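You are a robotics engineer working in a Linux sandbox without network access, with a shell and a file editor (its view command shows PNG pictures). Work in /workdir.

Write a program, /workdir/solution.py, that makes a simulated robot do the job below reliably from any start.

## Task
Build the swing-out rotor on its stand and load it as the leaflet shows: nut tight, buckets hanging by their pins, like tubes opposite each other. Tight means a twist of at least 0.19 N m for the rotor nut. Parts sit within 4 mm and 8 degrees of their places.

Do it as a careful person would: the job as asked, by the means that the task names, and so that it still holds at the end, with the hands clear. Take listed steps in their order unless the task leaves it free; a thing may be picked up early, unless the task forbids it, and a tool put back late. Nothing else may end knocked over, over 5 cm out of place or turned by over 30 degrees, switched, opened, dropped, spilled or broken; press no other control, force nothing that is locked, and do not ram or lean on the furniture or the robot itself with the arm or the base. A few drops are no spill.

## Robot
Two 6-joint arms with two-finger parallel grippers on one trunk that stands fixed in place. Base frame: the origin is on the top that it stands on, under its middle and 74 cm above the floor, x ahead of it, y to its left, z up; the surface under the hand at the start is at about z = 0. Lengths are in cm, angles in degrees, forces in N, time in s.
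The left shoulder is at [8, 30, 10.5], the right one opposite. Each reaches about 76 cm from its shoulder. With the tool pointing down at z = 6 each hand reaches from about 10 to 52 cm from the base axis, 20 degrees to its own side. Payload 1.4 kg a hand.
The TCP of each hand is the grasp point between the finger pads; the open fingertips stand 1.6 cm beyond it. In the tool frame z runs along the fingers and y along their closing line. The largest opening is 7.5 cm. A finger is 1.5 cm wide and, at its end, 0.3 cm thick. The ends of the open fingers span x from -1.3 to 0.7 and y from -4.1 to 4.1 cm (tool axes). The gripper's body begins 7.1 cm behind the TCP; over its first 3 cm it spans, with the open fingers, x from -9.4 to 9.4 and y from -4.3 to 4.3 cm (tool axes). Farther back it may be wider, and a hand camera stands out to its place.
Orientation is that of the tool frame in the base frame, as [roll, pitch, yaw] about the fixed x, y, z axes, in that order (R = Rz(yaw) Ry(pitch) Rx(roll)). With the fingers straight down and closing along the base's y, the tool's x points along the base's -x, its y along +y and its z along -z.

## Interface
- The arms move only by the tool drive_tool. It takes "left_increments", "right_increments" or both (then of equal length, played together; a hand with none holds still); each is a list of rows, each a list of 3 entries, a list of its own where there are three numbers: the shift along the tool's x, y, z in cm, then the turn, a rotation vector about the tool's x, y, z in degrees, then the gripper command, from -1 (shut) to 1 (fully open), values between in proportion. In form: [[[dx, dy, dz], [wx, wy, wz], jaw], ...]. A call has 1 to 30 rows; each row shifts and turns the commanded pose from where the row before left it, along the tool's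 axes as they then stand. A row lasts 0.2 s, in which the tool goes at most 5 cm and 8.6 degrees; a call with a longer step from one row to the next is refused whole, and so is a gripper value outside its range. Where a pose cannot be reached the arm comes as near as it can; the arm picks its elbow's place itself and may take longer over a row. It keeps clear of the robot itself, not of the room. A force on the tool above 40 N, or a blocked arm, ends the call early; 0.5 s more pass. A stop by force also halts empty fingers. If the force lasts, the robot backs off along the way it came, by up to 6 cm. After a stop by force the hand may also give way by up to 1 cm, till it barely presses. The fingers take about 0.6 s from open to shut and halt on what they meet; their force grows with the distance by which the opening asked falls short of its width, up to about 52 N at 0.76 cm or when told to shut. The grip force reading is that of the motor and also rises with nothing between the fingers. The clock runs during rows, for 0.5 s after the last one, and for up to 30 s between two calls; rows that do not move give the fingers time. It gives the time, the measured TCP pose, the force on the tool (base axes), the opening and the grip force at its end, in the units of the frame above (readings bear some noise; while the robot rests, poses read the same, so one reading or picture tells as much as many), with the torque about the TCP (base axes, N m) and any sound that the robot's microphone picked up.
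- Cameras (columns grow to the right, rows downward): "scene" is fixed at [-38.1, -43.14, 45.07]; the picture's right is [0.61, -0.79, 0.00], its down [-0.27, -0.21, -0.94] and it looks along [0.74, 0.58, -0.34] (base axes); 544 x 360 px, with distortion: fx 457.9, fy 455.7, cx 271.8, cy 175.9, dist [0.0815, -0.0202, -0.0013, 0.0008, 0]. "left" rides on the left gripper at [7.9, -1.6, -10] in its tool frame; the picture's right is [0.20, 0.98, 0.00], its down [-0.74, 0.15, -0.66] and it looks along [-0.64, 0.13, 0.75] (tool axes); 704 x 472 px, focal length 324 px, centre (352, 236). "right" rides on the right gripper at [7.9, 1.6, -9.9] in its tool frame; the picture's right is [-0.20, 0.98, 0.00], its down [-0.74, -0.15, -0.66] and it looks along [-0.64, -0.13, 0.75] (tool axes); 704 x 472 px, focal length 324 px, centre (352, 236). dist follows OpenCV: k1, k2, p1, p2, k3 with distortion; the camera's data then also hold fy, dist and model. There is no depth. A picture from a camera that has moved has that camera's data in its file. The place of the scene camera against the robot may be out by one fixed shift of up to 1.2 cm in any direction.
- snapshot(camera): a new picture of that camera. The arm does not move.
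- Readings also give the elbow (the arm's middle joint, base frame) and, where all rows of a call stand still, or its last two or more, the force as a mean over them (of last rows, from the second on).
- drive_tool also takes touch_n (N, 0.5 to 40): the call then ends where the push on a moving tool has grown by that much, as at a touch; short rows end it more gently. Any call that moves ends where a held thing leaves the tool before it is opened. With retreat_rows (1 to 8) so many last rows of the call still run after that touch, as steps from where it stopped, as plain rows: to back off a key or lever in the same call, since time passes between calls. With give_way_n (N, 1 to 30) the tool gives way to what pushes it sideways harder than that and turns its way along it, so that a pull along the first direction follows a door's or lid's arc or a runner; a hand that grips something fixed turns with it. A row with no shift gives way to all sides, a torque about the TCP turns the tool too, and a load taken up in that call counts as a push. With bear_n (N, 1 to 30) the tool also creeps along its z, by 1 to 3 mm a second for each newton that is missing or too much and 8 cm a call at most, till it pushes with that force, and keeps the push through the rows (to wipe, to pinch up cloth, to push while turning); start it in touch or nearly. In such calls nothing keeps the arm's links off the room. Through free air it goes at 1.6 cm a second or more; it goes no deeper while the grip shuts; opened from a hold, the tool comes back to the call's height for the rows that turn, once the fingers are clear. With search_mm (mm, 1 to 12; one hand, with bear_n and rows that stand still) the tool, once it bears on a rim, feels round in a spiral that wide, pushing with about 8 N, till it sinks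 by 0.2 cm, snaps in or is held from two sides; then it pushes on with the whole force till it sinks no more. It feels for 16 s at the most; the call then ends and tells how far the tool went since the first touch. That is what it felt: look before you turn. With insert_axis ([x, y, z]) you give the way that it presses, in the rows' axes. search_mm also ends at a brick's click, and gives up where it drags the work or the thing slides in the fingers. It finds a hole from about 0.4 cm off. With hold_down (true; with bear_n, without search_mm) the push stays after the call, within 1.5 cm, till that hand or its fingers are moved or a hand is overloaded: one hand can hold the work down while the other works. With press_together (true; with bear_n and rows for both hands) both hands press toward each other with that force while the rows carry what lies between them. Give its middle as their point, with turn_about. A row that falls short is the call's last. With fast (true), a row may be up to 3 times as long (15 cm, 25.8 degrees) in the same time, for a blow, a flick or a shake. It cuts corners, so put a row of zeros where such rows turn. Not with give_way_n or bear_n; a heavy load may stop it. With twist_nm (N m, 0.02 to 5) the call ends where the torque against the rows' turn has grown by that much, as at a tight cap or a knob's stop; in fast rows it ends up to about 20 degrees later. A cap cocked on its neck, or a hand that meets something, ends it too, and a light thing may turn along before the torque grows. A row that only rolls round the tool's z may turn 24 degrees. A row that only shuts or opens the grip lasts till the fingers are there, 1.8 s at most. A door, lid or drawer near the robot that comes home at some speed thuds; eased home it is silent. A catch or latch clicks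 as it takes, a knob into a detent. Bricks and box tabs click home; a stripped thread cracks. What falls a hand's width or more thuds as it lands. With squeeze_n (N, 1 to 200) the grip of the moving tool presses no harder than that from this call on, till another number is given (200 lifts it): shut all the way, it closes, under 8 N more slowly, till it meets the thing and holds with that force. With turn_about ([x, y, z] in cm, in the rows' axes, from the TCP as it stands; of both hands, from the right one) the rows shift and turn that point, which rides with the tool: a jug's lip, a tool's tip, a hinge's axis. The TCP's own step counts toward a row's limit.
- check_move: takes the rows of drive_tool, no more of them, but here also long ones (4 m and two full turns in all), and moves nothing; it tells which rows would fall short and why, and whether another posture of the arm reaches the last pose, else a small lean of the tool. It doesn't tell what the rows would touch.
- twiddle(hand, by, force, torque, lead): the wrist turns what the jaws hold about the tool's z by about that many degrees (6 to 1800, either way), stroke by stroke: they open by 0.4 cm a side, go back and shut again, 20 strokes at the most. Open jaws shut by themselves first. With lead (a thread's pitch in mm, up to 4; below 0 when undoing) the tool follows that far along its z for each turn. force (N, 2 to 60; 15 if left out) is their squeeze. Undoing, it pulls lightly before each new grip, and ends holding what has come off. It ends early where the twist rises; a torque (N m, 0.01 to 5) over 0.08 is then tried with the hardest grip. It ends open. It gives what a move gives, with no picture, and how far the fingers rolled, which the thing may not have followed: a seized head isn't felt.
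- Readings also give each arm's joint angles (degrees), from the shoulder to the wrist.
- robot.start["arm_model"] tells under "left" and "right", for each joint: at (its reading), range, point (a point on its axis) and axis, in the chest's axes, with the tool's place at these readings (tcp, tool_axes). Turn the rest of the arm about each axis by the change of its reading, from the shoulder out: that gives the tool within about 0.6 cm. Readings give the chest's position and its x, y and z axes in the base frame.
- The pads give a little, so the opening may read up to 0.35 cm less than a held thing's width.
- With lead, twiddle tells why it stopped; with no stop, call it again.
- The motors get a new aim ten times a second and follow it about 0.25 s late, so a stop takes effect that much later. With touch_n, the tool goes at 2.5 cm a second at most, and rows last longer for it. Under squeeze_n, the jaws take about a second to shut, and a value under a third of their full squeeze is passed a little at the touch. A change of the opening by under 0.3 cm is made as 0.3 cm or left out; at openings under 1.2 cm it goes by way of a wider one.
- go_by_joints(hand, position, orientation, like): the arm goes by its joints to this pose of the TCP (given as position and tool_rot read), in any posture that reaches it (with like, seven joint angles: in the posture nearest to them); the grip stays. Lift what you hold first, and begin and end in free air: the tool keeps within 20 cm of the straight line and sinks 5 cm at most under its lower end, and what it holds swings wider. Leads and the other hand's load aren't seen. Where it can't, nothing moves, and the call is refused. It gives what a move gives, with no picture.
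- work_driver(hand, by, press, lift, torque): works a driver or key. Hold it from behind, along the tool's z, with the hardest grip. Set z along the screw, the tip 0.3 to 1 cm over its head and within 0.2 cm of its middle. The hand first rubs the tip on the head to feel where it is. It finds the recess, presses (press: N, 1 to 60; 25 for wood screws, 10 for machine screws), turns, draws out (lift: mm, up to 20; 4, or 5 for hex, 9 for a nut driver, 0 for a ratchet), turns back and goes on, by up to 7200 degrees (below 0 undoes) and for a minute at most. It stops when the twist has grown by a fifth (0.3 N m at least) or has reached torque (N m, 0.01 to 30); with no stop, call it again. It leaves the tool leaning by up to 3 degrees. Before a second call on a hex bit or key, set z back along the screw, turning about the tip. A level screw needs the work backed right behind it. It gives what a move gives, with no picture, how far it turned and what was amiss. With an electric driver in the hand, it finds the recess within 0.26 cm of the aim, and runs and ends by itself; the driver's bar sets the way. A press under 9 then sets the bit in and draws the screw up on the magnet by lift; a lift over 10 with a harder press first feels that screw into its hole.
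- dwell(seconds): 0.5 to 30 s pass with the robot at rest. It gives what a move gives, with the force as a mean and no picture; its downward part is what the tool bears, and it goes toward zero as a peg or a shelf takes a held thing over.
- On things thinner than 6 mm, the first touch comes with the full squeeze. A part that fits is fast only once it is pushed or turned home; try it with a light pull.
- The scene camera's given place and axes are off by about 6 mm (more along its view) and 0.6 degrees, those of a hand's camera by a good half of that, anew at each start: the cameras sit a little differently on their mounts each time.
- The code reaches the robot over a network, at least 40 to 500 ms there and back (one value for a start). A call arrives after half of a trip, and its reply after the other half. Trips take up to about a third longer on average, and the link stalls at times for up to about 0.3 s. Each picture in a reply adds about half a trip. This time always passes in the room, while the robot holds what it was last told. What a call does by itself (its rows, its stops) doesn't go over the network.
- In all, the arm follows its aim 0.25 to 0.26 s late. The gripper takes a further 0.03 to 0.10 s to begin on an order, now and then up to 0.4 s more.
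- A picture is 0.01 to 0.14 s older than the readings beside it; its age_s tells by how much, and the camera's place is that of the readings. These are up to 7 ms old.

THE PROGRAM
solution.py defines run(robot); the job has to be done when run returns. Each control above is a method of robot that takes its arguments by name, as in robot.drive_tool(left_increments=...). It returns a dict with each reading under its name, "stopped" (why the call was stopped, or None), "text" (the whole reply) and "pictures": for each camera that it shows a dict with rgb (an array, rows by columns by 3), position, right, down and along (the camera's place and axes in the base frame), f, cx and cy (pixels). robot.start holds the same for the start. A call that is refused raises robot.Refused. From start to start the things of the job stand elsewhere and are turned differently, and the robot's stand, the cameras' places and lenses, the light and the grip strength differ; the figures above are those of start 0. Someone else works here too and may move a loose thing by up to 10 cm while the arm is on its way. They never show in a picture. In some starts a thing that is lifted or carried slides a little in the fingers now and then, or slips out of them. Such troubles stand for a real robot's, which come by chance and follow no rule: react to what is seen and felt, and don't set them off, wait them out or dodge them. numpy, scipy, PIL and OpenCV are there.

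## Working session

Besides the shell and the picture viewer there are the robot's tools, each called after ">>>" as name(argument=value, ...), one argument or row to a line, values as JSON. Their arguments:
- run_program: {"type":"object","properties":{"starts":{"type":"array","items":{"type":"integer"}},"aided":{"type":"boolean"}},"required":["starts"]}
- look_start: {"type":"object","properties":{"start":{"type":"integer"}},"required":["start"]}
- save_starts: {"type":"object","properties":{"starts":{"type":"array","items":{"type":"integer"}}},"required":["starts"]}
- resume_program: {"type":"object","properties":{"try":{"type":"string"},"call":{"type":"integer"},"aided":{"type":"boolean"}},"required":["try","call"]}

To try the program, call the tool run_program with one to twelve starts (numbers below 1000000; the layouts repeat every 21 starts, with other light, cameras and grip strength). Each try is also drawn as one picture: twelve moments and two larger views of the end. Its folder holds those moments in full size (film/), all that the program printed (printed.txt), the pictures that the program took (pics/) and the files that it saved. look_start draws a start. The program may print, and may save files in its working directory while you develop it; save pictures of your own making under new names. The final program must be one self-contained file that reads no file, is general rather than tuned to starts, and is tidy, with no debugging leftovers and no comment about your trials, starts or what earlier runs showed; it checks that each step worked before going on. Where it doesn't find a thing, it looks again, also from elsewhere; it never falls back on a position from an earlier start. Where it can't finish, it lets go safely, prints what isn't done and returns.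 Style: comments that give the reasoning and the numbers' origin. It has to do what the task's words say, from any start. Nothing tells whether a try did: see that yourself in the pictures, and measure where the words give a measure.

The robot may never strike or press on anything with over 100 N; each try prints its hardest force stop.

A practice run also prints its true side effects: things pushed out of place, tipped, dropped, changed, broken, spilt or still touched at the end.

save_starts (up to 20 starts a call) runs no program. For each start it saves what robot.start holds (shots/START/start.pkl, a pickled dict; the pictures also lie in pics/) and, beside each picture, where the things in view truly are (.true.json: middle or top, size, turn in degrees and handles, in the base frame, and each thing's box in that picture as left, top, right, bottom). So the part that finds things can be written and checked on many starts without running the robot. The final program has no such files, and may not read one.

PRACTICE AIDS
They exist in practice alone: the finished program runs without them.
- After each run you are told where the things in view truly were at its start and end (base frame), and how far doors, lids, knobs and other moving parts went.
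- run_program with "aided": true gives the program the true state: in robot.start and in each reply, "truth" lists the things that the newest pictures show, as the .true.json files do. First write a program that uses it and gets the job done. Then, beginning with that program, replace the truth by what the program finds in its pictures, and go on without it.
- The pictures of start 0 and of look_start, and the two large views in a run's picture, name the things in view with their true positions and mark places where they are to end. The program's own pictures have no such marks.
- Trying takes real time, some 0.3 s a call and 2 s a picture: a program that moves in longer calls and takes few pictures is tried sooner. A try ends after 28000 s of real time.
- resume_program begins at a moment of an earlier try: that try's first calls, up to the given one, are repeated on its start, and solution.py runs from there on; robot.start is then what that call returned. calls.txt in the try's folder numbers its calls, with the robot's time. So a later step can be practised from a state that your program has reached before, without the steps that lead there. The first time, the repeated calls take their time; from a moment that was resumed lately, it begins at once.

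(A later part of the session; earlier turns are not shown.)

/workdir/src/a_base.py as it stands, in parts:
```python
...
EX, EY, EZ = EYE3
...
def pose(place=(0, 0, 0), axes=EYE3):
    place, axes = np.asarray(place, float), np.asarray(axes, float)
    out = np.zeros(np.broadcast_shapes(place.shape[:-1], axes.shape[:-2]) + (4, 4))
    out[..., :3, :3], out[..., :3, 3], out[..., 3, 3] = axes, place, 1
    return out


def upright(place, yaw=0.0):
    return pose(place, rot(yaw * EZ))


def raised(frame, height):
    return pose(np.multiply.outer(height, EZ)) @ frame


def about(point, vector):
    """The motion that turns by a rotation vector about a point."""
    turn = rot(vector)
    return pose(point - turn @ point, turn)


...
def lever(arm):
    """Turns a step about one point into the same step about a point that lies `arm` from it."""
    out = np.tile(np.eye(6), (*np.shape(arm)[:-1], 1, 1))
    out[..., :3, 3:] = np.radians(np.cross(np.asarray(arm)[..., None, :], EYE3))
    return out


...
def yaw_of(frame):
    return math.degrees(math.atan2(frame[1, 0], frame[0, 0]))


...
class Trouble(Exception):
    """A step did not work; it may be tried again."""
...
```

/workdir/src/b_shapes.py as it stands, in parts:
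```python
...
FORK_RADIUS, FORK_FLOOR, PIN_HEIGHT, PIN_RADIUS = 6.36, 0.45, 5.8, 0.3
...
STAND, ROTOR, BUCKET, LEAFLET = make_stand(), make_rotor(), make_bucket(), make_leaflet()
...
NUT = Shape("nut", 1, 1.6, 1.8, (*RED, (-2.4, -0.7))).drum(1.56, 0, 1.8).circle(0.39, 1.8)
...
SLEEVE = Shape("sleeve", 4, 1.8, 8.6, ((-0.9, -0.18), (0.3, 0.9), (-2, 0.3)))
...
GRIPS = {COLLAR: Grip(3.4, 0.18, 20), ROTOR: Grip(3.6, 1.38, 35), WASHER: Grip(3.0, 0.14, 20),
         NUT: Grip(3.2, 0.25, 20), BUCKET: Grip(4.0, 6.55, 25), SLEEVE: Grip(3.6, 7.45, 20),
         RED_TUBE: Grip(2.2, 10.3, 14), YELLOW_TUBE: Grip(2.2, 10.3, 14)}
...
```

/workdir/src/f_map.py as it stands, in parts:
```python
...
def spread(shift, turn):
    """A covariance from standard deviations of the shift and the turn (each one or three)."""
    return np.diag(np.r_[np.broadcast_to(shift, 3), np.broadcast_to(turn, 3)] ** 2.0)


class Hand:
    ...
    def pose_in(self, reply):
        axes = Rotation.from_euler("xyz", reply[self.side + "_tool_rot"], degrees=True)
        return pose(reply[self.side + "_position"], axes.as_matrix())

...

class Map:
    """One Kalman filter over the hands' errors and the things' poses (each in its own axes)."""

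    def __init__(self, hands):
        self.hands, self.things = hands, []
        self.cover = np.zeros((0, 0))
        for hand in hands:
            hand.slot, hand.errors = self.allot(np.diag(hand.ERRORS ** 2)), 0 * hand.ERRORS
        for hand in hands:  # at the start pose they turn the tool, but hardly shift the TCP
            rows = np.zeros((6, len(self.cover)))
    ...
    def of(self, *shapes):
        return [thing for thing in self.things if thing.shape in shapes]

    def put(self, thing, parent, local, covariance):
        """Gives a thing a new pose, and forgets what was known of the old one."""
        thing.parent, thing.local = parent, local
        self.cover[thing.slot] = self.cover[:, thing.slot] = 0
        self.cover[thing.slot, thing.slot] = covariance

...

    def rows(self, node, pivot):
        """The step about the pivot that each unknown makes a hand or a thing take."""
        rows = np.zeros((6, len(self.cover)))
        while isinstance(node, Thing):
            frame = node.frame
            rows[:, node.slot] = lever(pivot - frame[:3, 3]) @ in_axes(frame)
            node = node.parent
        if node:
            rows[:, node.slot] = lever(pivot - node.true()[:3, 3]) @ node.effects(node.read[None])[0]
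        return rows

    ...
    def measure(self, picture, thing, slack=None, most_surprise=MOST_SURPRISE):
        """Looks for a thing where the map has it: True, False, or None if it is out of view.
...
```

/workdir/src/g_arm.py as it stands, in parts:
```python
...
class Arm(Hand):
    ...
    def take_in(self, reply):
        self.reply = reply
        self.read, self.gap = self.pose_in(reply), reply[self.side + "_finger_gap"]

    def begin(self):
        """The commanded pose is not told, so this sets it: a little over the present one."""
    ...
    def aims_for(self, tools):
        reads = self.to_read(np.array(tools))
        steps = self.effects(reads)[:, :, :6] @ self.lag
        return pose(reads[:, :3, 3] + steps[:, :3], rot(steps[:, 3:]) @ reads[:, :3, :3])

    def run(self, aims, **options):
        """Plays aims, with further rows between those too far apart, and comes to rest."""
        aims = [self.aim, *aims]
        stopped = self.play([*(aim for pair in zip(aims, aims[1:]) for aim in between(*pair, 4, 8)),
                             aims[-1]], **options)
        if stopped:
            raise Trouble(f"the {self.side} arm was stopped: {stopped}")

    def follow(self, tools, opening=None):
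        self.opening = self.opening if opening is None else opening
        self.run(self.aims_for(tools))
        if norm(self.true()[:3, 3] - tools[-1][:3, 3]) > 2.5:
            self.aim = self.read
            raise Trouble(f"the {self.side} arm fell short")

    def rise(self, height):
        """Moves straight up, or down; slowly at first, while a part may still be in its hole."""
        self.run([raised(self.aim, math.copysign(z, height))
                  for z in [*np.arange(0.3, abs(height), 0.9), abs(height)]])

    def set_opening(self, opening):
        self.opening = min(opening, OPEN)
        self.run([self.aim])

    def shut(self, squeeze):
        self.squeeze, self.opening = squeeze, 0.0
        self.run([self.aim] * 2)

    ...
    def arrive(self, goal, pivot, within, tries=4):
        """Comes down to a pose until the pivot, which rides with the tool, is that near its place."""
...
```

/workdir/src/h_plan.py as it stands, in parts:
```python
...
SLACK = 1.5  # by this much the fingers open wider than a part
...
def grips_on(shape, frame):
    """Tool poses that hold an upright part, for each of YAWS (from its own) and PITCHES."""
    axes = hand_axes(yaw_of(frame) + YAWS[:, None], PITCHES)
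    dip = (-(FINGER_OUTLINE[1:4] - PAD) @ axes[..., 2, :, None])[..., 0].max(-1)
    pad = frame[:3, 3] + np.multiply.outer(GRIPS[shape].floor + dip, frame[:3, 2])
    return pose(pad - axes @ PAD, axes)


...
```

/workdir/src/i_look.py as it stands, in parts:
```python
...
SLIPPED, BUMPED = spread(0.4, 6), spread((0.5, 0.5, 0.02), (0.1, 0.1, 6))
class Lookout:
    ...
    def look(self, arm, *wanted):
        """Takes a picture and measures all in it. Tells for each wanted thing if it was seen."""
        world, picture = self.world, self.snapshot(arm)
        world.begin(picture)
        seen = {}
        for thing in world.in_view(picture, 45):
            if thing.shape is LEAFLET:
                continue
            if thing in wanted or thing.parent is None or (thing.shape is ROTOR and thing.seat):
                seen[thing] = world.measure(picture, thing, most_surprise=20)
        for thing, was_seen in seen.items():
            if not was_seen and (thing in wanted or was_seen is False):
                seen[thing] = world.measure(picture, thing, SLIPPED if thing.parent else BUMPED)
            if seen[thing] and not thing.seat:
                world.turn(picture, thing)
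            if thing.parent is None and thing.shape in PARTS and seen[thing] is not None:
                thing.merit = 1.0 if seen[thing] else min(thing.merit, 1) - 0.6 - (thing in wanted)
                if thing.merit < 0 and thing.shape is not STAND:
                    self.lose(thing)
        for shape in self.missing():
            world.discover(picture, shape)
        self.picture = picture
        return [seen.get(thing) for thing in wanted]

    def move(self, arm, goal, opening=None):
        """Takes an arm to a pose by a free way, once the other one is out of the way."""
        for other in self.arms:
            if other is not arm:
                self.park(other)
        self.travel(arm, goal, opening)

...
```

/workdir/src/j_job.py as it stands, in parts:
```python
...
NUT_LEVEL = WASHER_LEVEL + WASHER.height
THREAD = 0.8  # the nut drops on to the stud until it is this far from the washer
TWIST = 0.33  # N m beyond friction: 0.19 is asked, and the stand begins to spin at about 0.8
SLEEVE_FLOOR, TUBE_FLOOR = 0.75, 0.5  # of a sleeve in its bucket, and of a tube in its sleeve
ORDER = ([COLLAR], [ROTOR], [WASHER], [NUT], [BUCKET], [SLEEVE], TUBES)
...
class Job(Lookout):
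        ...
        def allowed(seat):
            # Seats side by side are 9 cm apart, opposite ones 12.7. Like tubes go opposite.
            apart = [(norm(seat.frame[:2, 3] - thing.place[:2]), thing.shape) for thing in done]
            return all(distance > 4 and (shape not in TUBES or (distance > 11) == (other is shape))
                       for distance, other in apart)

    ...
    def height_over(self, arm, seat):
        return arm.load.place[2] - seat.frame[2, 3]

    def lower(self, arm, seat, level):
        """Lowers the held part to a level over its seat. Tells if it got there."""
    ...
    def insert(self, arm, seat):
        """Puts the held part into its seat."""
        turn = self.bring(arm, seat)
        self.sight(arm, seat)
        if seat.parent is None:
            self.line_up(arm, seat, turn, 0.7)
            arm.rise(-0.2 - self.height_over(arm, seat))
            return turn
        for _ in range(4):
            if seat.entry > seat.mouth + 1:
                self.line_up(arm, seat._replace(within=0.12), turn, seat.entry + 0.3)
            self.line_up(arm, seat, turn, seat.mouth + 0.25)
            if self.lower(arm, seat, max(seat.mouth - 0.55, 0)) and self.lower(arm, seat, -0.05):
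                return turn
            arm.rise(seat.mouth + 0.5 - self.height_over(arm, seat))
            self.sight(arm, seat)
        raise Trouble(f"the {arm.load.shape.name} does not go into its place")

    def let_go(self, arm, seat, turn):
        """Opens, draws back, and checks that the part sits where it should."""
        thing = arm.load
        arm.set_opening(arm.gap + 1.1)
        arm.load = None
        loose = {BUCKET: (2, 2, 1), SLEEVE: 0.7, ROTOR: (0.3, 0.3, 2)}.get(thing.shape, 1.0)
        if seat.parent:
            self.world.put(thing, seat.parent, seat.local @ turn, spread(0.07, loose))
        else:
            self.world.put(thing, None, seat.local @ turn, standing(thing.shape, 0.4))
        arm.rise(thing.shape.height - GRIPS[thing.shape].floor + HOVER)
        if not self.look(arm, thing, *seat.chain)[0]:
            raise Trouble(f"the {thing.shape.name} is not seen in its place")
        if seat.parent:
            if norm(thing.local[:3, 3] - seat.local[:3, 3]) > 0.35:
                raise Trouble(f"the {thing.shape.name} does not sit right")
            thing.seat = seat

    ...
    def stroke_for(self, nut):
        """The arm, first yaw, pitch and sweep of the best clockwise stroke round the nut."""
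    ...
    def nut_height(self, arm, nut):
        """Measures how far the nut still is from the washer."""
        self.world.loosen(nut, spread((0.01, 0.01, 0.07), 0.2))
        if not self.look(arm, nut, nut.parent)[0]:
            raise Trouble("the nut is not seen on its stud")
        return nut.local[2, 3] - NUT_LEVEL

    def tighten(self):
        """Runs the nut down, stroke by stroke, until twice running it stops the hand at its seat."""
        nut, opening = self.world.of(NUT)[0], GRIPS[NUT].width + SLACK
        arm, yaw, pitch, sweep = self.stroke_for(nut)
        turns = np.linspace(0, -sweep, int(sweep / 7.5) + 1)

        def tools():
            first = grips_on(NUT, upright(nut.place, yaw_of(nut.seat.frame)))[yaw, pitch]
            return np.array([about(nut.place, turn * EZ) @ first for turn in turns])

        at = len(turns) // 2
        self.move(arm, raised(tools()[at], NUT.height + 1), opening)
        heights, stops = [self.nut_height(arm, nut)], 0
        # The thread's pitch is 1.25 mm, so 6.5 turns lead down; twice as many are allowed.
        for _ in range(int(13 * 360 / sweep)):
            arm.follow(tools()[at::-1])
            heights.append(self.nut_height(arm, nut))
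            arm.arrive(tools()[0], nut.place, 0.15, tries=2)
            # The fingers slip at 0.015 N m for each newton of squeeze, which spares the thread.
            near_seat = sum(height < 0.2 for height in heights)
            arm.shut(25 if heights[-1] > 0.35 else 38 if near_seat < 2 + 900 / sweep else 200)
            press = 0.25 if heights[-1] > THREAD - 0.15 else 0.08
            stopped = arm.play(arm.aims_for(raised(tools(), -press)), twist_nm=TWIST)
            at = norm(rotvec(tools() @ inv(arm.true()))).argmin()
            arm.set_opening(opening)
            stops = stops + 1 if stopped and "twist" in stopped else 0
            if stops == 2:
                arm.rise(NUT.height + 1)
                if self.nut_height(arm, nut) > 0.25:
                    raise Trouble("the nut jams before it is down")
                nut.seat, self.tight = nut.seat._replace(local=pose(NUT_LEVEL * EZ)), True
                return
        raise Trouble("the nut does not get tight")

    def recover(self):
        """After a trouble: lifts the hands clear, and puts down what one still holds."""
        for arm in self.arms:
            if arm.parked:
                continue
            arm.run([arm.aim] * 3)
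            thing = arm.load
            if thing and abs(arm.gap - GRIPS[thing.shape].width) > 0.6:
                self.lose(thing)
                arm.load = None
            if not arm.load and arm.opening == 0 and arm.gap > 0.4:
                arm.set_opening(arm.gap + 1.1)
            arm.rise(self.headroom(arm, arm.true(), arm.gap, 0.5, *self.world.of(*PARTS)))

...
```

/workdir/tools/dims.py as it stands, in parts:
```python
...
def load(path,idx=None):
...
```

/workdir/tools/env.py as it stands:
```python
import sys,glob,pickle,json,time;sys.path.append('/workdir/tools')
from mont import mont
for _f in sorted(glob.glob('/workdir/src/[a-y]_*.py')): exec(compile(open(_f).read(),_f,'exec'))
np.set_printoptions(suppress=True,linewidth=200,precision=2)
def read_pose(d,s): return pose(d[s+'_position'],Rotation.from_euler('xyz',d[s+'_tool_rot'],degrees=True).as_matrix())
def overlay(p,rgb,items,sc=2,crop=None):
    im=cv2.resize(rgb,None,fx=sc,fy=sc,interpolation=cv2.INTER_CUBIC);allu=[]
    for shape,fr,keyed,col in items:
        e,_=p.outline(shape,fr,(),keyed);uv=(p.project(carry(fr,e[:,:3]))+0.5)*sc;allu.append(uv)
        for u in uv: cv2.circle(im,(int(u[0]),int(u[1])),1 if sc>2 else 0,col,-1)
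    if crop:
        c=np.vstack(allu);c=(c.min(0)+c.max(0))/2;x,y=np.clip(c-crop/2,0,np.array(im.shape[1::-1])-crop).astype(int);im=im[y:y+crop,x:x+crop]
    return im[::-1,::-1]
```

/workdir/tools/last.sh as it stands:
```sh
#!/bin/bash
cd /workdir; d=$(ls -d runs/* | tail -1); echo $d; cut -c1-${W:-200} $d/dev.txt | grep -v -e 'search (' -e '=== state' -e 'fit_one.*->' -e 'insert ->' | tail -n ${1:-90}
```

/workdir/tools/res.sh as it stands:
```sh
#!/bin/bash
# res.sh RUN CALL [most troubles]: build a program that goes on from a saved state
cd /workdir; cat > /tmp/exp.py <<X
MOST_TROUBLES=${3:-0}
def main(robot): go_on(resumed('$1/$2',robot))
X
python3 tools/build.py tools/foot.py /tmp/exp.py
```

```bash
cd /workdir && python3 - <<'E'
p='src/j_job.py';s=open(p).read()
a=s.index("    def tighten(self):");b=s.index("    def recover(self):")
new='''    def tighten(self):
        """Runs the nut down, stroke by stroke, until the hand has twice felt the twist asked."""
        nut, opening = self.world.of(NUT)[0], GRIPS[NUT].width + SLACK
        arm, yaw, pitch, sweep = self.stroke_for(nut)
        turns = np.linspace(0, -sweep, int(sweep / 7.5) + 1)

        def tools():
            first = grips_on(NUT, upright(nut.place, yaw_of(nut.seat.frame)))[yaw, pitch]
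            return np.array([about(nut.place, turn * EZ) @ first for turn in turns])

        at = len(turns) // 2
        self.move(arm, raised(tools()[at], NUT.height + 1), opening)
        self.nut_height(arm, nut)
        # The fingers slip at about 0.015 N m for each newton of squeeze, which spares the thread.
        squeeze, idle, felt = 30, [0.1], 0
        # The thread's pitch is 1.25 mm, so 6.5 turns lead down; twice as many are allowed.
        for _ in range(int(13 * 360 / sweep)):
            arm.follow(tools()[at::-1])
            height = self.nut_height(arm, nut)
            arm.arrive(tools()[0], nut.place, 0.15, tries=2)
            arm.shut(squeeze)
            aims = arm.aims_for(raised(tools(), -0.25 if height > THREAD - 0.15 else -0.08))
            # Fingers that slip for long climb off the nut, so near its seat it goes row by row.
            at, stride, twists = 0, 1 if height < 0.3 else 6, []
            while at < len(aims) - 1 and felt < 2 and sum(each > TWIST / 2 for each in twists) < 4:
                arm.run(aims[at + 1:at + stride + 1])
                at = min(at + stride, len(aims) - 1)
                twists.append(arm.twist - np.median(idle))
                felt += twists[-1] > TWIST
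                if twists[-1] < TWIST / 2:
                    idle.append(arm.twist)
            arm.set_opening(opening)
            if felt == 2:
                arm.rise(NUT.height + 1)
                if self.nut_height(arm, nut) > 0.25:
                    raise Trouble("the nut jams before it is down")
                nut.seat, self.tight = nut.seat._replace(local=pose(NUT_LEVEL * EZ)), True
                return
            squeeze += 8 * (max(twists) > TWIST / 2)
        raise Trouble("the nut does not get tight")

'''
s=s[:a]+new+s[b:]
s=s.replace("TWIST = 0.33  # N m beyond friction: 0.19 is asked, and the stand begins to spin at about 0.8","TWIST = 0.29  # N m beyond friction: 0.19 is asked, and the stand begins to spin at about 0.8")
open(p,'w').write(s)
p='src/g_arm.py';s=open(p).read()
s=s.replace('''        self.read, self.gap = self.pose_in(reply), reply[self.side + "_finger_gap"]
''','''        self.read, self.gap = self.pose_in(reply), reply[self.side + "_finger_gap"]
        self.twist = reply[self.side + "_ft_torque"][2]  # about the vertical
''')
open(p,'w').write(s)
E
cat >> tools/foot.py <<'X'
X
tools/res.sh 021 192 0
```

```text
2035 lines
```

>>> resume_program(
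  try="021_start0",
  call=192,
  aided=true,
)

```text
start 0: the program ran to its end; ended at 1413 s after 456 calls; force stops 0; side effects: ro sleeve0 is still touched; picture: runs/023_start0/film.png
truly, at the start (base frame, cm): rotor stand middle [35.1, 18.9, 6.3], turned -13.0 degrees; collar middle [33.8, 2.3, 0.6], turned -135.0 degrees; rotor middle [20.4, 39.6, 1.3], turned 86.0 degrees; thick washer middle [24.2, 21.9, 0.4], turned -73.0 degrees; swing bucket middle [12.7, 56.7, 4.0], turned -167.0 degrees; tube sleeve middle [38.7, 30.3, 4.3], turned 139.0 degrees; yellow tube middle [46.4, -3.7, 6.6], turned -101.0 degrees; swing bucket middle [20.7, 61.7, 4.0], turned -8.0 degrees; tube sleeve middle [18.0, 9.5, 4.3], turned -111.0 degrees; red tube middle [43.9, -16.7, 6.6], turned -101.0 degrees; swing bucket middle [41.5, 46.6, 4.0], turned -25.0 degrees; tube sleeve middle [35.3, -22.6, 4.3], turned -45.0 degrees; yellow tube middle [45.6, -8.1, 6.6], turned -101.0 degrees; swing bucket middle [42.6, 37.1, 4.0], turned 100.0 degrees; tube sleeve middle [14.9, -14.1, 4.3], turned -22.0 degrees; red tube middle [44.8, -12.4, 6.6], turned -101.0 degrees
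truly, at the end (base frame, cm): rotor stand middle [35.1, 18.9, 6.3], turned -13.0 degrees; rotor middle [35.1, 18.9, 9.1], turned -9.0 degrees; thick washer middle [35.1, 18.9, 10.8], turned 57.0 degrees; swing bucket middle [41.4, 17.9, 6.7], turned 171.0 degrees; tube sleeve middle [34.1, 12.5, 15.2], turned 56.0 degrees; yellow tube middle [46.4, -3.7, 6.6], turned -101.0 degrees; swing bucket middle [34.0, 12.5, 6.7], turned -100.0 degrees; tube sleeve middle [41.4, 17.9, 7.8], turned -74.0 degrees; red tube middle [43.9, -16.7, 6.6], turned -101.0 degrees; swing bucket middle [28.8, 19.8, 6.7], turned -10.0 degrees; tube sleeve middle [35.3, -22.6, 4.3], turned -45.0 degrees; yellow tube middle [45.6, -8.1, 6.6], turned -101.0 degrees; swing bucket middle [36.1, 25.2, 6.7], turned 81.0 degrees; tube sleeve middle [14.9, -14.1, 4.3], turned -22.0 degrees; red tube middle [44.8, -12.4, 6.6], turned -101.0 degrees; rotor nut middle [35.1, 18.9, 12.1], turned 87.0 degrees
the sleeve does not go into its place
EXC Trouble('the sleeve does not go into its place')
```

```bash
cd /workdir && W=200 tools/last.sh 200 | awk '/tighten ->/{f=1} f' | head -120
```

```text
 393  tighten ->   4.8s
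 393   plan bucket[13.  56.9  0. ] seat(rotor [41.6 17.7  2.8]) -> (8.64,L,(3,5),seat(rotor [41.6 17.7  2.8])) 
 395    look#19 l [True] buc q0.83 s1.00 x1
 398    arrive z8.1 [ 2.7 -7.  -1.3] [ 1.1 -0.8  0.6] rot 0.6
 399    look#20 l [True] buc q0.84 s1.00 x8
 401   pick L bucket[12.8 56.6  2.9] (3,5) -> True gap 3.94 posture [ 76.  27.  11. -33.  16.]
 402    bring -> [0. 0. 0.] posture [-21.  37.  19.  41.  18.]
 403     look#21 l [True, True, None] rot q0.86 s0.37 x2 | buc q0.82 s0.79 x4
 403    sight ->  rel [-0.91 -0.63  8.04] tilt 1.5 twist 0.4 F [0.9, -1.3, 1.1]
 406    arrive z9.4 [6.7 4.2 4.1] [ 1.6 -0.3  1.5] [ 0.5 -0.1  1.1] rot 0.2
 407     look#22 l [True, True, None] rot q0.84 s0.36 x11 | buc q0.86 s0.79 x1
 407    sight ->  rel [0.01 0.05 6.51] tilt 0.2 twist -0.0 F [4.8, -0.9, 1.2]
 411    arrive z4.1 [-1.3 -0.1 -1.1] [-0.4 -0.2 -1.1] [ 0.3  1.7 -5.3] [-0.6  0.7 -0.9] rot 0.5
 412     look#23 l [True, True, None] rot q0.86 s0.43 x4 | buc q0.71 s0.59 x1
 412    sight ->  rel [ 0.06 -0.14  1.32] tilt 0.4 twist 0.2 F [0.9, -0.1, 0.0]
 413    arrive z4.1 [ 0.4 -0.1 -0.8] rot 0.2
 414     look#24 l [True, True, None] rot q0.85 s0.43 x4 | buc q0.75 s0.57 x0
 414    sight ->  rel [-0.02 -0.01  1.35] tilt 0.1 twist -0.2 F [0.8, -0.3, 0.3]
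 415    lower -> True rel [ 0.01 -0.    0.48] tilt 0.1 twist -0.2 F [0.3, -0.6, 0.2]
 416    lower -> True rel [ 0.02 -0.02 -0.03] tilt 0.1 twist -0.1 F [0.5, -0.4, 0.6]
 419    look#25 l [True, True, None] rot q0.82 s0.42 x8 | buc q0.78 s0.69 x5
 419   let_go L seat(rotor [41.6 17.6  2.8]) [0. 0. 0.] ->  
 419   plan bucket[21. 62. -0.] seat(rotor [34.3 12.5  2.8]) -> (9.46,L,(0,4),seat(rotor [34.3 12.5  2.8])) 
 421    look#26 l [True] buc q0.86 s1.00 x3 | buc q0.87 s1.00 x0
 421   pick L bucket[21. 62. -0.] (0,4) -> False gap 5.54 posture [66. 36. 11. -3. 12.]
 421   plan bucket[21. 62. -0.] seat(rotor [34.3 12.5  2.8]) -> (9.25,L,(4,4),seat(rotor [34.3 12.5  2.8])) 
 423    look#27 l [True] buc q0.86 s0.96 x14
 426    arrive z8.1 [  1.2 -10.1   0.4] [ 1.   0.6 -0.1] rot 0.1
 427    look#28 l [True] buc q0.83 s0.97 x38 | buc q0.83 s0.97 x1
 428    arrive z8.1 [ 0.3  0.  -0.7] rot 0.3
 429    look#29 l [True] buc q0.86 s1.00 x2
 431   pick L bucket[20.7 61.9  3.1] (4,4) -> True gap 3.88 posture [ 65.  35.  11. -33.  11.]
 433    bring -> [0. 0. 0.] posture [-32.  32.  18. -27.  12.]
 434     look#30 l [True, True, None] rot q0.88 s0.46 x4 | sta q0.77 s0.07 x0 | buc q0.77 s0.78 x11 | sta q0.78 s0.07 x0
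 434    sight ->  rel [-0.74 -0.09  7.29] tilt 0.4 twist 0.5 F [-2.8, 1.5, -3.8]
 438    arrive z9.4 [ 8.5 -0.2  4.9] [0.  1.3 1.4] [ 0.9  0.7 -1.5] [ 0.  -0.4  0.6] rot 0.2
 439     look#31 l [True, True, None] rot q0.86 s0.44 x20 | sta q0.83 s0.04 x8 | buc q0.79 s0.78 x3 | yel q0.93 s0.70 x35 | yel q0.93 s0.70 x35 | rot q0.85 s0.43 x0 | sta q0.83 s0.05 x0
 439    sight ->  rel [-0.04 -0.11  6.54] tilt 0.2 twist 0.1 F [2.1, -1.7, 0.8]
 440    arrive z4.1 [-0.2  0.3  0.6] rot 0.3
 441     look#32 l [True, True, None] rot q0.80 s0.45 x1 | sta q0.86 s0.03 x7 | buc q0.76 s0.64 x3 | sta q0.85 s0.03 x0
 441    sight ->  rel [ 0.03 -0.05  1.2 ] tilt 0.3 twist 0.2 F [2.7, -2.7, -0.5]
 442    lower -> True rel [ 0.01 -0.03  0.5 ] tilt 0.4 twist 0.2 F [2.3, -2.6, -0.1]
 443    lower -> True rel [-0.04 -0.05 -0.07] tilt 0.4 twist 0.2 F [3.0, -2.0, -0.2]
 446    look#33 l [True, True, None] rot q0.79 s0.47 x11 | sta q0.77 s0.04 x7 | buc q0.79 s0.77 x5 | sta q0.79 s0.04 x0
 446   let_go L seat(rotor [34.3 12.7  2.8]) [0. 0. 0.] ->  
 446   plan bucket[43. 37.  0.] seat(rotor [36.5 25.2  2.9]) -> (9.04,L,(0,4),seat(rotor [36.5 25.2  2.9])) 
 448    look#34 l [True] buc q0.86 s1.00 x8 | buc q0.86 s1.00 x3
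 448   pick L bucket[43. 37.  0.] (0,4) -> False gap 5.48 posture [11. 37. 12. -0. 14.]
 448   plan bucket[43. 37.  0.] seat(rotor [36.5 25.2  2.9]) -> (8.73,L,(31,4),seat(rotor [36.5 25.2  2.9])) 
 450    look#35 l [True] buc q0.86 s1.00 x7
 453    arrive z8.1 [ 0.2 -4.7 -4.1] [-0.1 -1.7 -1.2] rot 0.4
 454    look#36 l [True] buc q0.81 s0.95 x19
 456    arrive z8.1 [-0.5  1.3 -2.2] [-0.8 -0.1 -1.8] rot 0.4
 457    look#37 l [True] buc q0.80 s0.95 x32 | buc q0.81 s0.95 x0
 459    arrive z8.1 [ 0.8  1.3 -0.1] [-0.6 -0.5 -0.6] rot 0.1
 460    look#38 l [True] buc q0.84 s0.98 x1
 462   pick L bucket[42.5 37.2  2.9] (31,4) -> True gap 3.88 posture [11. 37. 11. 39. 11.]
 463    bring -> [0. 0. 0.] posture [-9. 31. 19. 39. 12.]
 464     look#39 l [True, True, None] rot q0.84 s0.32 x9 | buc q0.86 s0.78 x25 | buc q0.86 s0.78 x1
 464    sight ->  rel [0.09 0.39 7.9 ] tilt 1.2 twist -0.6 F [-0.5, 0.6, 0.7]
 468    arrive z9.4 [ 0.8 -1.8  6.2] [1.3 0.9 2. ] [-0.5  0.4 -3.8] [-0.3  0.2 -0.1] rot 0.2
 469     look#40 l [True, True, None] rot q0.81 s0.35 x19 | buc q0.86 s0.78 x2
 469    sight ->  rel [-0.02 -0.11  6.58] tilt 0.4 twist -0.5 F [1.7, -1.0, 0.9]
 473    arrive z4.1 [1.  0.7 3.4] [-0.2  0.3 -1.4] [-0.5  0.9 -0.7] [ 1.  -0.5  1.1] rot 0.4
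 474     look#41 l [True, True, None] rot q0.75 s0.38 x4 | buc q0.79 s0.58 x1
 474    sight ->  rel [-0.08 -0.01  1.13] tilt 0.1 twist 0.5 F [3.9, -1.1, 0.4]
 475    lower -> True rel [-0.03  0.01  0.51] tilt 0.3 twist 0.5 F [2.6, -1.8, 0.8]
 476     before wiggle h 0.21 aim-read -0.35 [2.3, -1.3, 2.1]
 477    lower -> True rel [ 0.01 -0.06 -0.16] tilt 0.8 twist 0.1 F [3.4, -0.2, 1.0]
 480    look#42 l [True, True, None] rot q0.83 s0.38 x31 | buc q0.76 s0.71 x4 | rot q0.84 s0.38 x0
 480   let_go L seat(rotor [36.4 25.   2.9]) [0. 0. 0.] ->  
 480   plan bucket[41.9 46.7  0. ] seat(rotor [29.1 19.8  2.9]) -> (9.20,L,(2,4),seat(rotor [29.1 19.8  2.9])) 
 482    look#43 l [True] buc q0.84 s1.00 x4
 485    arrive z8.1 [-0.2 -4.4 -3.5] [ 0.2 -1.1 -3.1] rot 0.4
 486    look#44 l [True] buc q0.87 s1.00 x10
 487    arrive z8.1 [ 0.3 -1.1  0.2] rot 0.1
 488    look#45 l [True] buc q0.87 s1.00 x4
 490   pick L bucket[41.6 46.6  3.1] (2,4) -> True gap 3.88 posture [ 25.  39.  11. -30.  11.]
 491    bring -> [0. 0. 0.] posture [-25.  24.  18.  35.  11.]
 492     look#46 l [True, True, True] rot q0.81 s0.40 x2 | sta q0.60 s0.34 x13 | buc q0.81 s0.76 x3
 492    sight ->  rel [0.95 0.27 7.3 ] tilt 0.9 twist 0.4 F [-1.6, 1.6, -2.8]
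 495    arrive z9.5 [1.6 3.1 2.2] [ 2.2 -0.6 -1.1] [-0.2 -0.3  1.4] rot 0.2
 496     look#47 l [True, True, True] rot q0.78 s0.41 x7 | sta q0.65 s0.36 x9 | buc q0.79 s0.76 x1
 496    sight ->  rel [0.   0.05 6.49] tilt 0.3 twist -0.0 F [1.7, -1.7, 0.4]
 500    arrive z4.2 [ 1.2 -0.4 -0.7] [-0.8  0.1 -3. ] [ 0.6  0.1 -0.5] [-2.2  0.8 -0.7] rot 0.5
 501     look#48 l [True, True, True] rot q0.85 s0.32 x2 | sta q0.68 s0.31 x11 | buc q0.71 s0.69 x31 | buc q0.73 s0.69 x0
 501    sight ->  rel [-0.13  0.03  1.42] tilt 0.6 twist 1.4 F [0.2, -0.5, 0.3]
 504    arrive z4.2 [ 1.5 -2.1  2.9] [-0.5  0.7 -1.2] [ 0.1  0.4 -1. ] rot 0.1
 505     look#49 l [True, True, True] rot q0.91 s0.32 x5 | sta q0.68 s0.28 x7 | buc q0.72 s0.70 x0
 505    sight ->  rel [-0.02  0.01  1.37] tilt 0.1 twist -0.0 F [1.2, 0.1, 0.0]
 506    lower -> True rel [ 0.02 -0.02  0.45] tilt 0.1 twist -0.0 F [0.5, -1.2, -0.1]
 507    lower -> True rel [ 0.09 -0.03  0.01] tilt 0.2 twist -0.0 F [0.4, -0.2, 0.3]
 510    look#50 l [True, True, True] rot q0.90 s0.41 x77 | sta q0.70 s0.25 x6 | buc q0.79 s0.90 x5 | rot q0.91 s0.41 x0
 510   let_go L seat(rotor [29. 20.  3.]) [0. 0. 0.] ->  
 510   plan sleeve[18.3  9.4  0. ] seat(bucket [41.6 17.5  3.5]) -> (9.17,L,(0,5),seat(bucket [41.6 17.5  3.5])) 
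 512    look#51 l [True] sle q0.88 s1.00 x4
 515    arrive z9.0 [ 4.3  2.7 -1.6] [ 0.6 -0.6  0.4] rot 0.1
 516    look#52 l [True] sle q0.86 s1.00 x1
 518   pick L sleeve[18.1  9.5  2. ] (0,5) -> True gap 3.52 posture [-59.  23.  11.   4.  18.]
 519    bring -> [0. 0. 0.] posture [-18.  37.  20.  -2.  17.]
 520     look#53 l [True, True, True, None] rot q0.89 s0.21 x1 | sle q0.83 s0.77 x9 | buc q0.82 s0.61 x2
 520    sight ->  rel [0.23 0.88 8.16] tilt 1.8 twist -0.0 F [-3.7, 1.9, -2.4]
 524    arrive z10.9 [-10.6  -5.4   4. ] [ 5.3 -1.4  3.7] [ 0.5 -0.9  3.5] [ 1.1  0.5 -2.4] rot 0.1
 525     look#54 l [True, True, True, None] rot q0.91 s0.18 x35 | sle q0.84 s0.76 x6 | buc q0.80 s0.60 x36 | yel q0.88 s0.69 x23 | yel q0.96 s0.69 x21 | rot q0.86 s0.18 x0 | buc q0.83 s0.60 x2
 525    sight ->  rel [-0.31 -0.23  7.83] tilt 0.3 twist 0.0 F [3.0, -1.2, 1.8]
 529    arrive z10.9 [-0.6  0.4  0.8] [-1.  -0.1  0.7] [ 0.5 -0.6 -0. ] [ 0.1  0.7 -2.6] rot 0.4
 530     look#55 l [True, True, True, None] rot q0.86 s0.18 x15 | sle q0.85 s0.76 x2 | buc q0.77 s0.63 x8
 530    sight ->  rel [0.   0.04 7.79] tilt 0.4 twist -0.0 F [1.2, 0.2, 1.8]
 531    lower -> True rel [-0.07  0.13  6.53] tilt 0.1 twist -0.0 F [3.8, 0.4, 1.9]
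 537    lower -> True rel [-0.14  0.17  0.14] tilt 0.0 twist 0.0 F [3.6, -1.3, 3.3]
 540    look#56 l [True, True, True, None] rot q0.79 s0.26 x24 | buc q0.76 s0.30 x12 | sle q0.85 s0.68 x12 | rot q0.83 s0.25 x0
 540   let_go L seat(bucket [41.9 17.5  3.3]) [0. 0. 0.] ->  
 540   plan sleeve[39.1 30.2 -0. ] seat(bucket [34.2 12.5  3.4]) -> (8.36,L,(4,5),seat(bucket [34.2 12.5  3.4])) 
 542    look#57 l [True] sle q0.87 s0.77 x2
 545    arrive z9.0 [-0.4 -2.6 -6.6] [-1.6 -1.1 -0.7] rot 0.4
 546    look#58 l [True] sle q0.84 s0.59 x11
 548    arrive z9.0 [2.2 0.  5. ] [-0.8  0.3 -2.3] rot 0.4
 549    look#59 l [True] sle q0.85 s0.61 x3
 550    arrive z9.0 [ 0.  -0.1 -2.5] rot 0.2
 551    look#60 l [True] sle q0.88 s0.62 x2
```

```bash
cd /workdir; ls runs | tail -3; W=200 tools/last.sh 400 | awk '/^ 551/{f=1} f' | head -80
```

```text
021_start0
022_start0
023_start0
 551    look#60 l [True] sle q0.88 s0.62 x2
 553   pick L sleeve[38.8 30.4  1.6] (4,5) -> True gap 3.48 posture [ 0. 33. 11. 40. 17.]
 554    bring -> [0. 0. 0.] posture [-32.  33.  21.  -7.  17.]
 555     look#61 l [True, True, True, None] rot q0.89 s0.43 x28 | sle q0.88 s0.80 x30 | buc q0.79 s0.59 x13 | rot q0.90 s0.43 x0 | sle q0.86 s0.79 x1
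 555    sight ->  rel [-0.07 -0.26  8.01] tilt 2.3 twist 0.0 F [-0.2, -0.2, -1.1]
 559    arrive z11.0 [3.  3.7 5.3] [ 0.2 -2.1  3.3] [-0.4 -0.1 -1.6] [-1.2  0.9 -0.7] rot 0.5
 560     look#62 l [True, True, True, None] rot q0.90 s0.42 x0 | sle q0.82 s0.80 x0 | buc q0.79 s0.51 x2
 560    sight ->  rel [ 0.09 -0.04  7.64] tilt 0.4 twist 0.0 F [2.2, -1.7, 2.3]
 564    arrive z10.9 [ 1.1 -1.4  0.2] [-0.2  0.9  0.3] [-0.7  0.3 -0.2] [ 0.7 -0.5  0.8] rot 0.3
 565     look#63 l [True, True, True, None] rot q0.89 s0.42 x6 | sle q0.84 s0.80 x0 | buc q0.79 s0.55 x9
 565    sight ->  rel [-0.05 -0.05  7.43] tilt 0.2 twist 0.0 F [2.0, -1.2, 1.2]
 568    arrive z10.9 [ 0.7 -0.8  0.6] [-1.2  0.8 -2.2] [ 0.1  0.4 -0.9] rot 0.2
 569     look#64 l [True, True, True, None] rot q0.89 s0.41 x1 | sle q0.86 s0.79 x0 | buc q0.87 s0.52 x3
 569    sight ->  rel [ 0.04 -0.04  7.63] tilt 0.1 twist -0.0 F [1.1, -0.5, 1.9]
 570    lower -> True rel [-0.05 -0.03  6.4 ] tilt 0.8 twist -0.0 F [2.7, -0.3, 2.1]
 575     before wiggle h 0.19 aim-read -0.33 [2.5, -1.2, 3.4]
 576     before wiggle h 0.18 aim-read -0.32 [-0.3, -0.5, 1.3]
 577     before wiggle h 0.19 aim-read -0.33 [1.0, -1.3, 1.5]
 578    lower -> False rel [0.17 0.09 0.19] tilt 0.5 twist 0.0 F [-1.7, 0.8, -1.2]
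 580     look#65 l [True, True, True, None] rot q0.88 s0.40 x40 | sle q0.81 s0.80 x7 | buc q0.82 s0.56 x25 | rot q0.88 s0.41 x0 | buc q0.86 s0.54 x0
 580    sight ->  rel [-0.19  0.04  7.63] tilt 0.4 twist -0.0 F [-2.7, 1.2, -2.5]
 584    arrive z10.9 [-0.5 -0.6  3.8] [ 0.1 -0.7 -1.9] [-1.1 -0.4  1.4] [-0.4  0.3 -0.2] rot 0.3
 585     look#66 l [True, True, True, None] rot q0.90 s0.37 x5 | sle q0.83 s0.80 x5 | buc q0.83 s0.55 x3
 585    sight ->  rel [0.03 0.04 7.55] tilt 0.1 twist -0.0 F [2.0, -1.4, 1.9]
 586    lower -> True rel [-0.07  0.09  6.55] tilt 0.2 twist 0.0 F [2.6, -1.6, 2.7]
 591     before wiggle h 1.31 aim-read -0.21 [2.7, -1.8, 0.8]
 593     before wiggle h 0.34 aim-read -0.34 [1.1, -1.1, 1.6]
 594     before wiggle h 0.24 aim-read -0.24 [-0.1, -0.8, 0.6]
 595     before wiggle h 0.23 aim-read -0.23 [0.7, 0.4, 1.4]
 596    lower -> False rel [0.07 0.17 0.23] tilt 0.8 twist -0.0 F [-0.2, -0.8, 0.0]
 598     look#67 l [True, True, True, None] rot q0.83 s0.34 x37 | sle q0.78 s0.80 x19 | buc q0.82 s0.55 x40 | rot q0.85 s0.35 x0 | buc q0.83 s0.53 x0
 598    sight ->  rel [-0.22  0.01  7.79] tilt 0.7 twist 0.0 F [-2.2, 1.6, -3.0]
 602    arrive z10.8 [-1.3  0.8 -0.5] [ 1.6 -1.1  0.4] [-0.3 -1.  -1. ] [-0.5  0.   0.3] rot 0.2
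 603     look#68 l [True, True, True, None] rot q0.90 s0.34 x12 | sle q0.84 s0.80 x14 | buc q0.77 s0.56 x8
 603    sight ->  rel [0.08 0.09 7.45] tilt 0.2 twist -0.0 F [1.4, -1.3, 1.3]
 605    arrive z10.9 [-0.3 -0.9  2.2] [-0.1 -0.3  0.2] rot 0.2
 606     look#69 l [True, True, True, None] rot q0.88 s0.35 x5 | sle q0.81 s0.80 x7 | buc q0.75 s0.56 x2
 606    sight ->  rel [0.   0.06 7.48] tilt 0.2 twist 0.0 F [3.1, -1.0, 1.9]
 607     before wiggle h 6.98 aim-read -0.18 [1.6, -1.6, 1.9]
 608     before wiggle h 6.95 aim-read -0.15 [2.1, -2.9, 2.1]
 609     before wiggle h 6.96 aim-read -0.16 [-0.4, -0.3, -1.6]
 610    lower -> True rel [-0.06 -0.22  6.83] tilt 0.3 twist 0.0 F [-0.2, -0.4, -0.8]
 616     before wiggle h 0.20 aim-read -0.28 [3.4, -1.5, 3.4]
 617     before wiggle h 0.21 aim-read -0.28 [-0.3, -0.6, -0.3]
 618     before wiggle h 0.19 aim-read -0.26 [-0.4, 0.1, 0.5]
 619    lower -> False rel [0.18 0.01 0.18] tilt 0.6 twist -0.0 F [-0.3, 0.0, 1.8]
 621     look#70 l [True, True, True, None] rot q0.85 s0.31 x4 | sle q0.77 s0.80 x23 | buc q0.82 s0.54 x3 | sle q0.88 s0.80 x1
 621    sight ->  rel [-0.04 -0.06  7.68] tilt 0.9 twist 0.0 F [-2.7, 0.7, -2.1]
 622    arrive z10.9 [-0.1  0.1 -0.8] rot 0.1
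 623     look#71 l [True, True, True, None] rot q0.85 s0.29 x5 | sle q0.86 s0.79 x0 | buc q0.80 s0.51 x2
 623    sight ->  rel [-0.03 -0.09  7.62] tilt 0.1 twist -0.0 F [2.2, -1.7, 2.7]
 625    arrive z10.9 [-0.7  1.1 -0.6] [-0.1  0.1 -0.3] rot 0.2
 626     look#72 l [True, True, True, None] rot q0.84 s0.29 x5 | sle q0.86 s0.79 x0 | buc q0.82 s0.50 x3
 626    sight ->  rel [ 0.01 -0.05  7.56] tilt 0.2 twist 0.0 F [4.6, -2.9, 2.7]
 630    arrive z10.9 [ 1.4 -0.1  0.8] [ 1.1 -0.1  0.2] [-1.7  1.7 -6.1] [ 0.9 -1.4  4.1] rot 1.2
 631     look#73 l [True, True, True, None] rot q0.87 s0.34 x1 | sle q0.82 s0.80 x1 | buc q0.79 s0.48 x2
 631    sight ->  rel [-0.05  0.03  7.1 ] tilt 0.9 twist -0.0 F [2.2, -1.9, 3.3]
 635    arrive z10.9 [ 0.6 -0.2  1.9] [-1.  -0.1  0.4] [-0.7 -0.9 -3.3] [-0.7  0.4  0.9] rot 0.2
 636     look#74 l [True, True, True, None] rot q0.93 s0.30 x34 | sle q0.87 s0.80 x0 | buc q0.85 s0.50 x31 | red q0.96 s0.72 x26 | red q0.94 s0.73 x27 | rot q0.93 s0.30 x0 | buc q0.81 s0.50 x0
 636    sight ->  rel [0.08 0.1  7.42] tilt 0.3 twist 0.0 F [4.2, -1.9, 2.4]
 637    lower -> True rel [-0.14  0.1   6.53] tilt 0.5 twist 0.0 F [1.4, -1.0, 1.4]
 643     before wiggle h 0.24 aim-read -0.26 [2.2, -1.3, 1.6]
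 644     before wiggle h 0.23 aim-read -0.25 [-0.3, -0.9, 0.6]
 645     before wiggle h 0.23 aim-read -0.25 [0.1, -0.8, 0.6]
 646    lower -> False rel [-0.04  0.14  0.23] tilt 0.5 twist 0.0 F [-0.1, -0.4, 1.1]
 648     look#75 l [True, True, True, None] rot q0.90 s0.30 x17 | sle q0.83 s0.80 x9 | buc q0.79 s0.49 x5
 648    sight ->  rel [-0.04  0.05  7.67] tilt 0.5 twist 0.0 F [-2.8, 2.0, -2.8]
 648   insert L seat(bucket [34.3 12.5  3.4]) !! the sleeve does not go into its place
 648  fit_one (sleeve) !! the sleeve does not go into its place
 648  the sleeve does not go into its place
 648  cpu 20 pics 76
```

```bash
cd /workdir && cat > /tmp/t.py <<'E'
import pickle,sys,numpy as np
np.set_printoptions(suppress=True,precision=2)
for n in sys.argv[2:]:
    d=pickle.load(open('runs/%s/look%03d.pkl'%(sys.argv[1],int(n)),'rb'))
    print(n,type(d['truth']))
    tr=d['truth']
    tr=tr if isinstance(tr,list) else sum(tr.values(),[])
    for t in tr:
        if any(k in t['name'] for k in('bucket','sleeve','rotor')): print('  T',{k:v for k,v in t.items() if k!='box'})
    for nm,f,_,w in d['things']:
        if nm in('bucket','sleeve','rotor','stand'): print('  M',nm,f[:3,3],f[:3,2]*57.3)
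E
python3 /tmp/t.py 023_start0 56; python3 tools/show.py 023_start0 56 64 -s 1
```

```text
56 <class 'list'>
  T {'name': 'rotor stand', 'centre': [35.1, 18.9, 6.3], 'size': [12.4, 12.4, 12.5], 'yaw': -13.0, 'tilt': 0, 'foot_top_z': [0.0, 12.5]}
  T {'name': 'rotor', 'centre': [35.1, 18.9, 9.1], 'size': [15.4, 15.4, 2.6], 'yaw': -11.0, 'tilt': 0, 'foot_top_z': [7.8, 10.4]}
  T {'name': 'swing bucket', 'centre': [41.4, 17.7, 6.7], 'size': [4.0, 5.8, 8.0], 'yaw': 169.0, 'tilt': 0, 'foot_top_z': [2.7, 10.7]}
  T {'name': 'tube sleeve', 'centre': [38.7, 30.3, 4.3], 'size': [3.6, 3.6, 8.6], 'yaw': 139.0, 'tilt': 0, 'foot_top_z': [0.0, 8.6]}
  T {'name': 'swing bucket', 'centre': [33.9, 12.6, 6.7], 'size': [4.0, 5.8, 8.0], 'yaw': -100.0, 'tilt': 0, 'foot_top_z': [2.7, 10.7]}
  T {'name': 'tube sleeve', 'centre': [41.4, 17.7, 7.8], 'size': [3.6, 3.6, 8.6], 'yaw': -75.0, 'tilt': 0, 'foot_top_z': [3.5, 12.1]}
  T {'name': 'swing bucket', 'centre': [28.8, 20.0, 6.7], 'size': [4.0, 5.8, 8.0], 'yaw': -11.0, 'tilt': 0, 'foot_top_z': [2.7, 10.7]}
  T {'name': 'swing bucket', 'centre': [36.3, 25.2, 6.7], 'size': [4.0, 5.8, 8.0], 'yaw': 80.0, 'tilt': 0, 'foot_top_z': [2.7, 10.7]}
  T {'name': 'tube sleeve', 'centre': [14.9, -14.1, 4.3], 'size': [3.6, 3.6, 8.6], 'yaw': -22.0, 'tilt': 0, 'foot_top_z': [0.0, 8.6]}
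  T {'name': 'rotor nut', 'centre': [35.1, 18.9, 12.1], 'size': [3.2, 3.2, 1.8], 'yaw': 87.0, 'tilt': 0, 'foot_top_z': [11.2, 13.0]}
  M stand [35.36 18.75  0.03] [-0.14 -0.04 57.3 ]
  M sleeve [39.14 30.25 -0.01] [-0.38 -0.2  57.3 ]
  M bucket [29.35 19.89  2.48] [-1.9   0.57 57.27]
  M sleeve [ 15.07 -14.27   0.01] [-0.13 -0.06 57.3 ]
  M sleeve [41.83 17.83  3.47] [-0.22 -2.14 57.26]
  M bucket [41.72 17.8   2.59] [ 0.97 -1.88 57.26]
  M bucket [34.45 12.51  2.6 ] [-1.44 -0.21 57.28]
  M bucket [36.78 24.99  2.65] [-1.7   0.46 57.27]
  M rotor [35.52 18.76  7.78] [-1.54  0.22 57.28]
  M sleeve [ 35.5  -22.92   0.02] [-0.1   0.05 57.3 ]
```

View /workdir/pics/show.png

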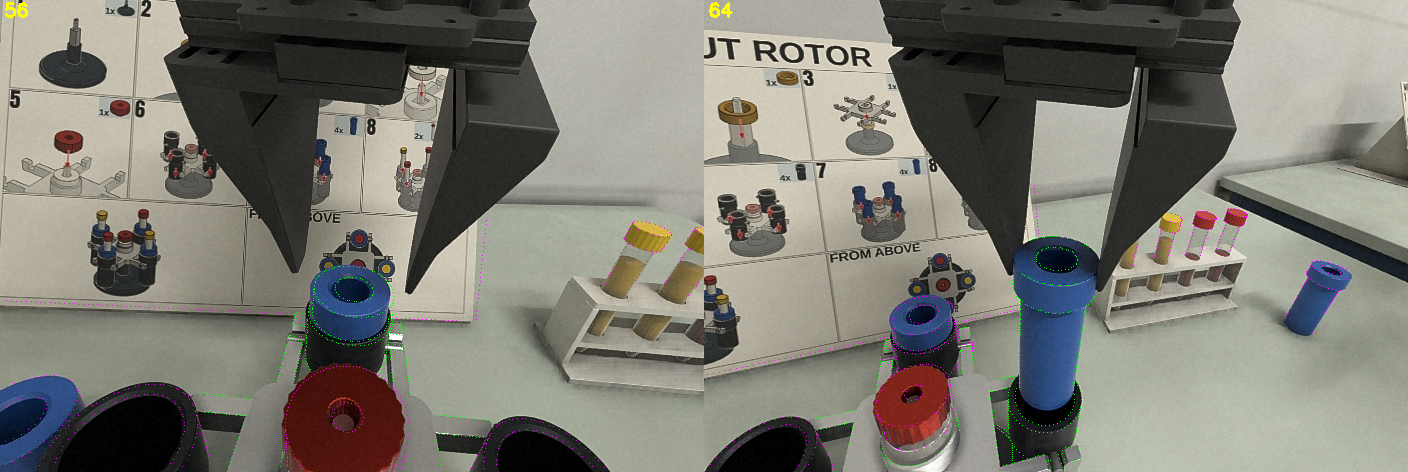

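```bash
cd /workdir && python3 - <<'E'
p='src/j_job.py';s=open(p).read()
s=s.replace("SLEEVE_FLOOR, TUBE_FLOOR = 0.75, 0.5","SLEEVE_FLOOR, TUBE_FLOOR = 0.8, 0.5")
s=s.replace("""            if self.lower(arm, seat, max(seat.mouth - 0.55, 0)) and self.lower(arm, seat, -0.05):
                return turn
""","""            if self.lower(arm, seat, max(seat.mouth - 0.6, 0)):
                # What is deep in a smooth bore slides the last millimetre by itself.
                self.lower(arm, seat, 0.1 if seat.mouth > 5 else -0.05)
                if self.height_over(arm, seat) < (0.5 if seat.mouth > 5 else 0.3):
                    return turn
""")
s=s.replace("""        loose = {BUCKET: (2, 2, 1), SLEEVE: 0.7, ROTOR: (0.3, 0.3, 2)}.get(thing.shape, 1.0)
        if seat.parent:
            self.world.put(thing, seat.parent, seat.local @ turn, spread(0.07, loose))
""","""        if seat.parent:
            self.world.put(thing, seat.parent, seat.local @ turn, play_of(thing.shape))
""")
open(p,'w').write(s)
p='src/f_map.py';s=open(p).read()
s=s.replace('''class Map:
''','''def play_of(shape):
    """How a part can shift and turn in its seat."""
    if shape is BUCKET:  # it swings about its pins, and slides a little along them
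        return (lever(-PIN_HEIGHT * EZ) @ spread((0.04, 0.08, 0.03), (0.3, 2.0, 1.0))
                @ lever(-PIN_HEIGHT * EZ).T)
    return spread((0.06, 0.06, 0.03), {ROTOR: (0.15, 0.15, 2.0), NUT: 0.3}.get(shape, 0.8))


class Map:
''')
s=s.replace('''    def rows(self, node, pivot):''','''    def unsettle(self, hand):
        """Allows for the play in the joints, which shifts a hand by some millimetres unread."""
        rest = slice(hand.slot.stop - 6, hand.slot.stop)
        self.cover[rest, rest] += spread(0.15, 0.35)

    def rows(self, node, pivot):''')
open(p,'w').write(s)
p='src/i_look.py';s=open(p).read()
s=s.replace('''        for thing, was_seen in seen.items():
            if not was_seen and (thing in wanted or was_seen is False):
                seen[thing] = world.measure(picture, thing, SLIPPED if thing.parent else BUMPED)
''','''        again = [thing for thing in seen if seen[thing] is False or (thing in wanted and not seen[thing])]
        if again:
            world.unsettle(arm)
        for thing in seen:
            if thing in again:
                slack = SLIPPED if thing is arm.load else play_of(thing.shape) if thing.parent else BUMPED
                seen[thing] = world.measure(picture, thing, slack)
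''')
open(p,'w').write(s)
E
ls runs/023_start0/state*; tools/res.sh 023 510 0
```

```text
runs/023_start0/state0192.pkl
runs/023_start0/state0393.pkl
runs/023_start0/state0419.pkl
runs/023_start0/state0421.pkl
runs/023_start0/state0446.pkl
runs/023_start0/state0448.pkl
runs/023_start0/state0480.pkl
runs/023_start0/state0510.pkl
runs/023_start0/state0540.pkl
2054 lines
```

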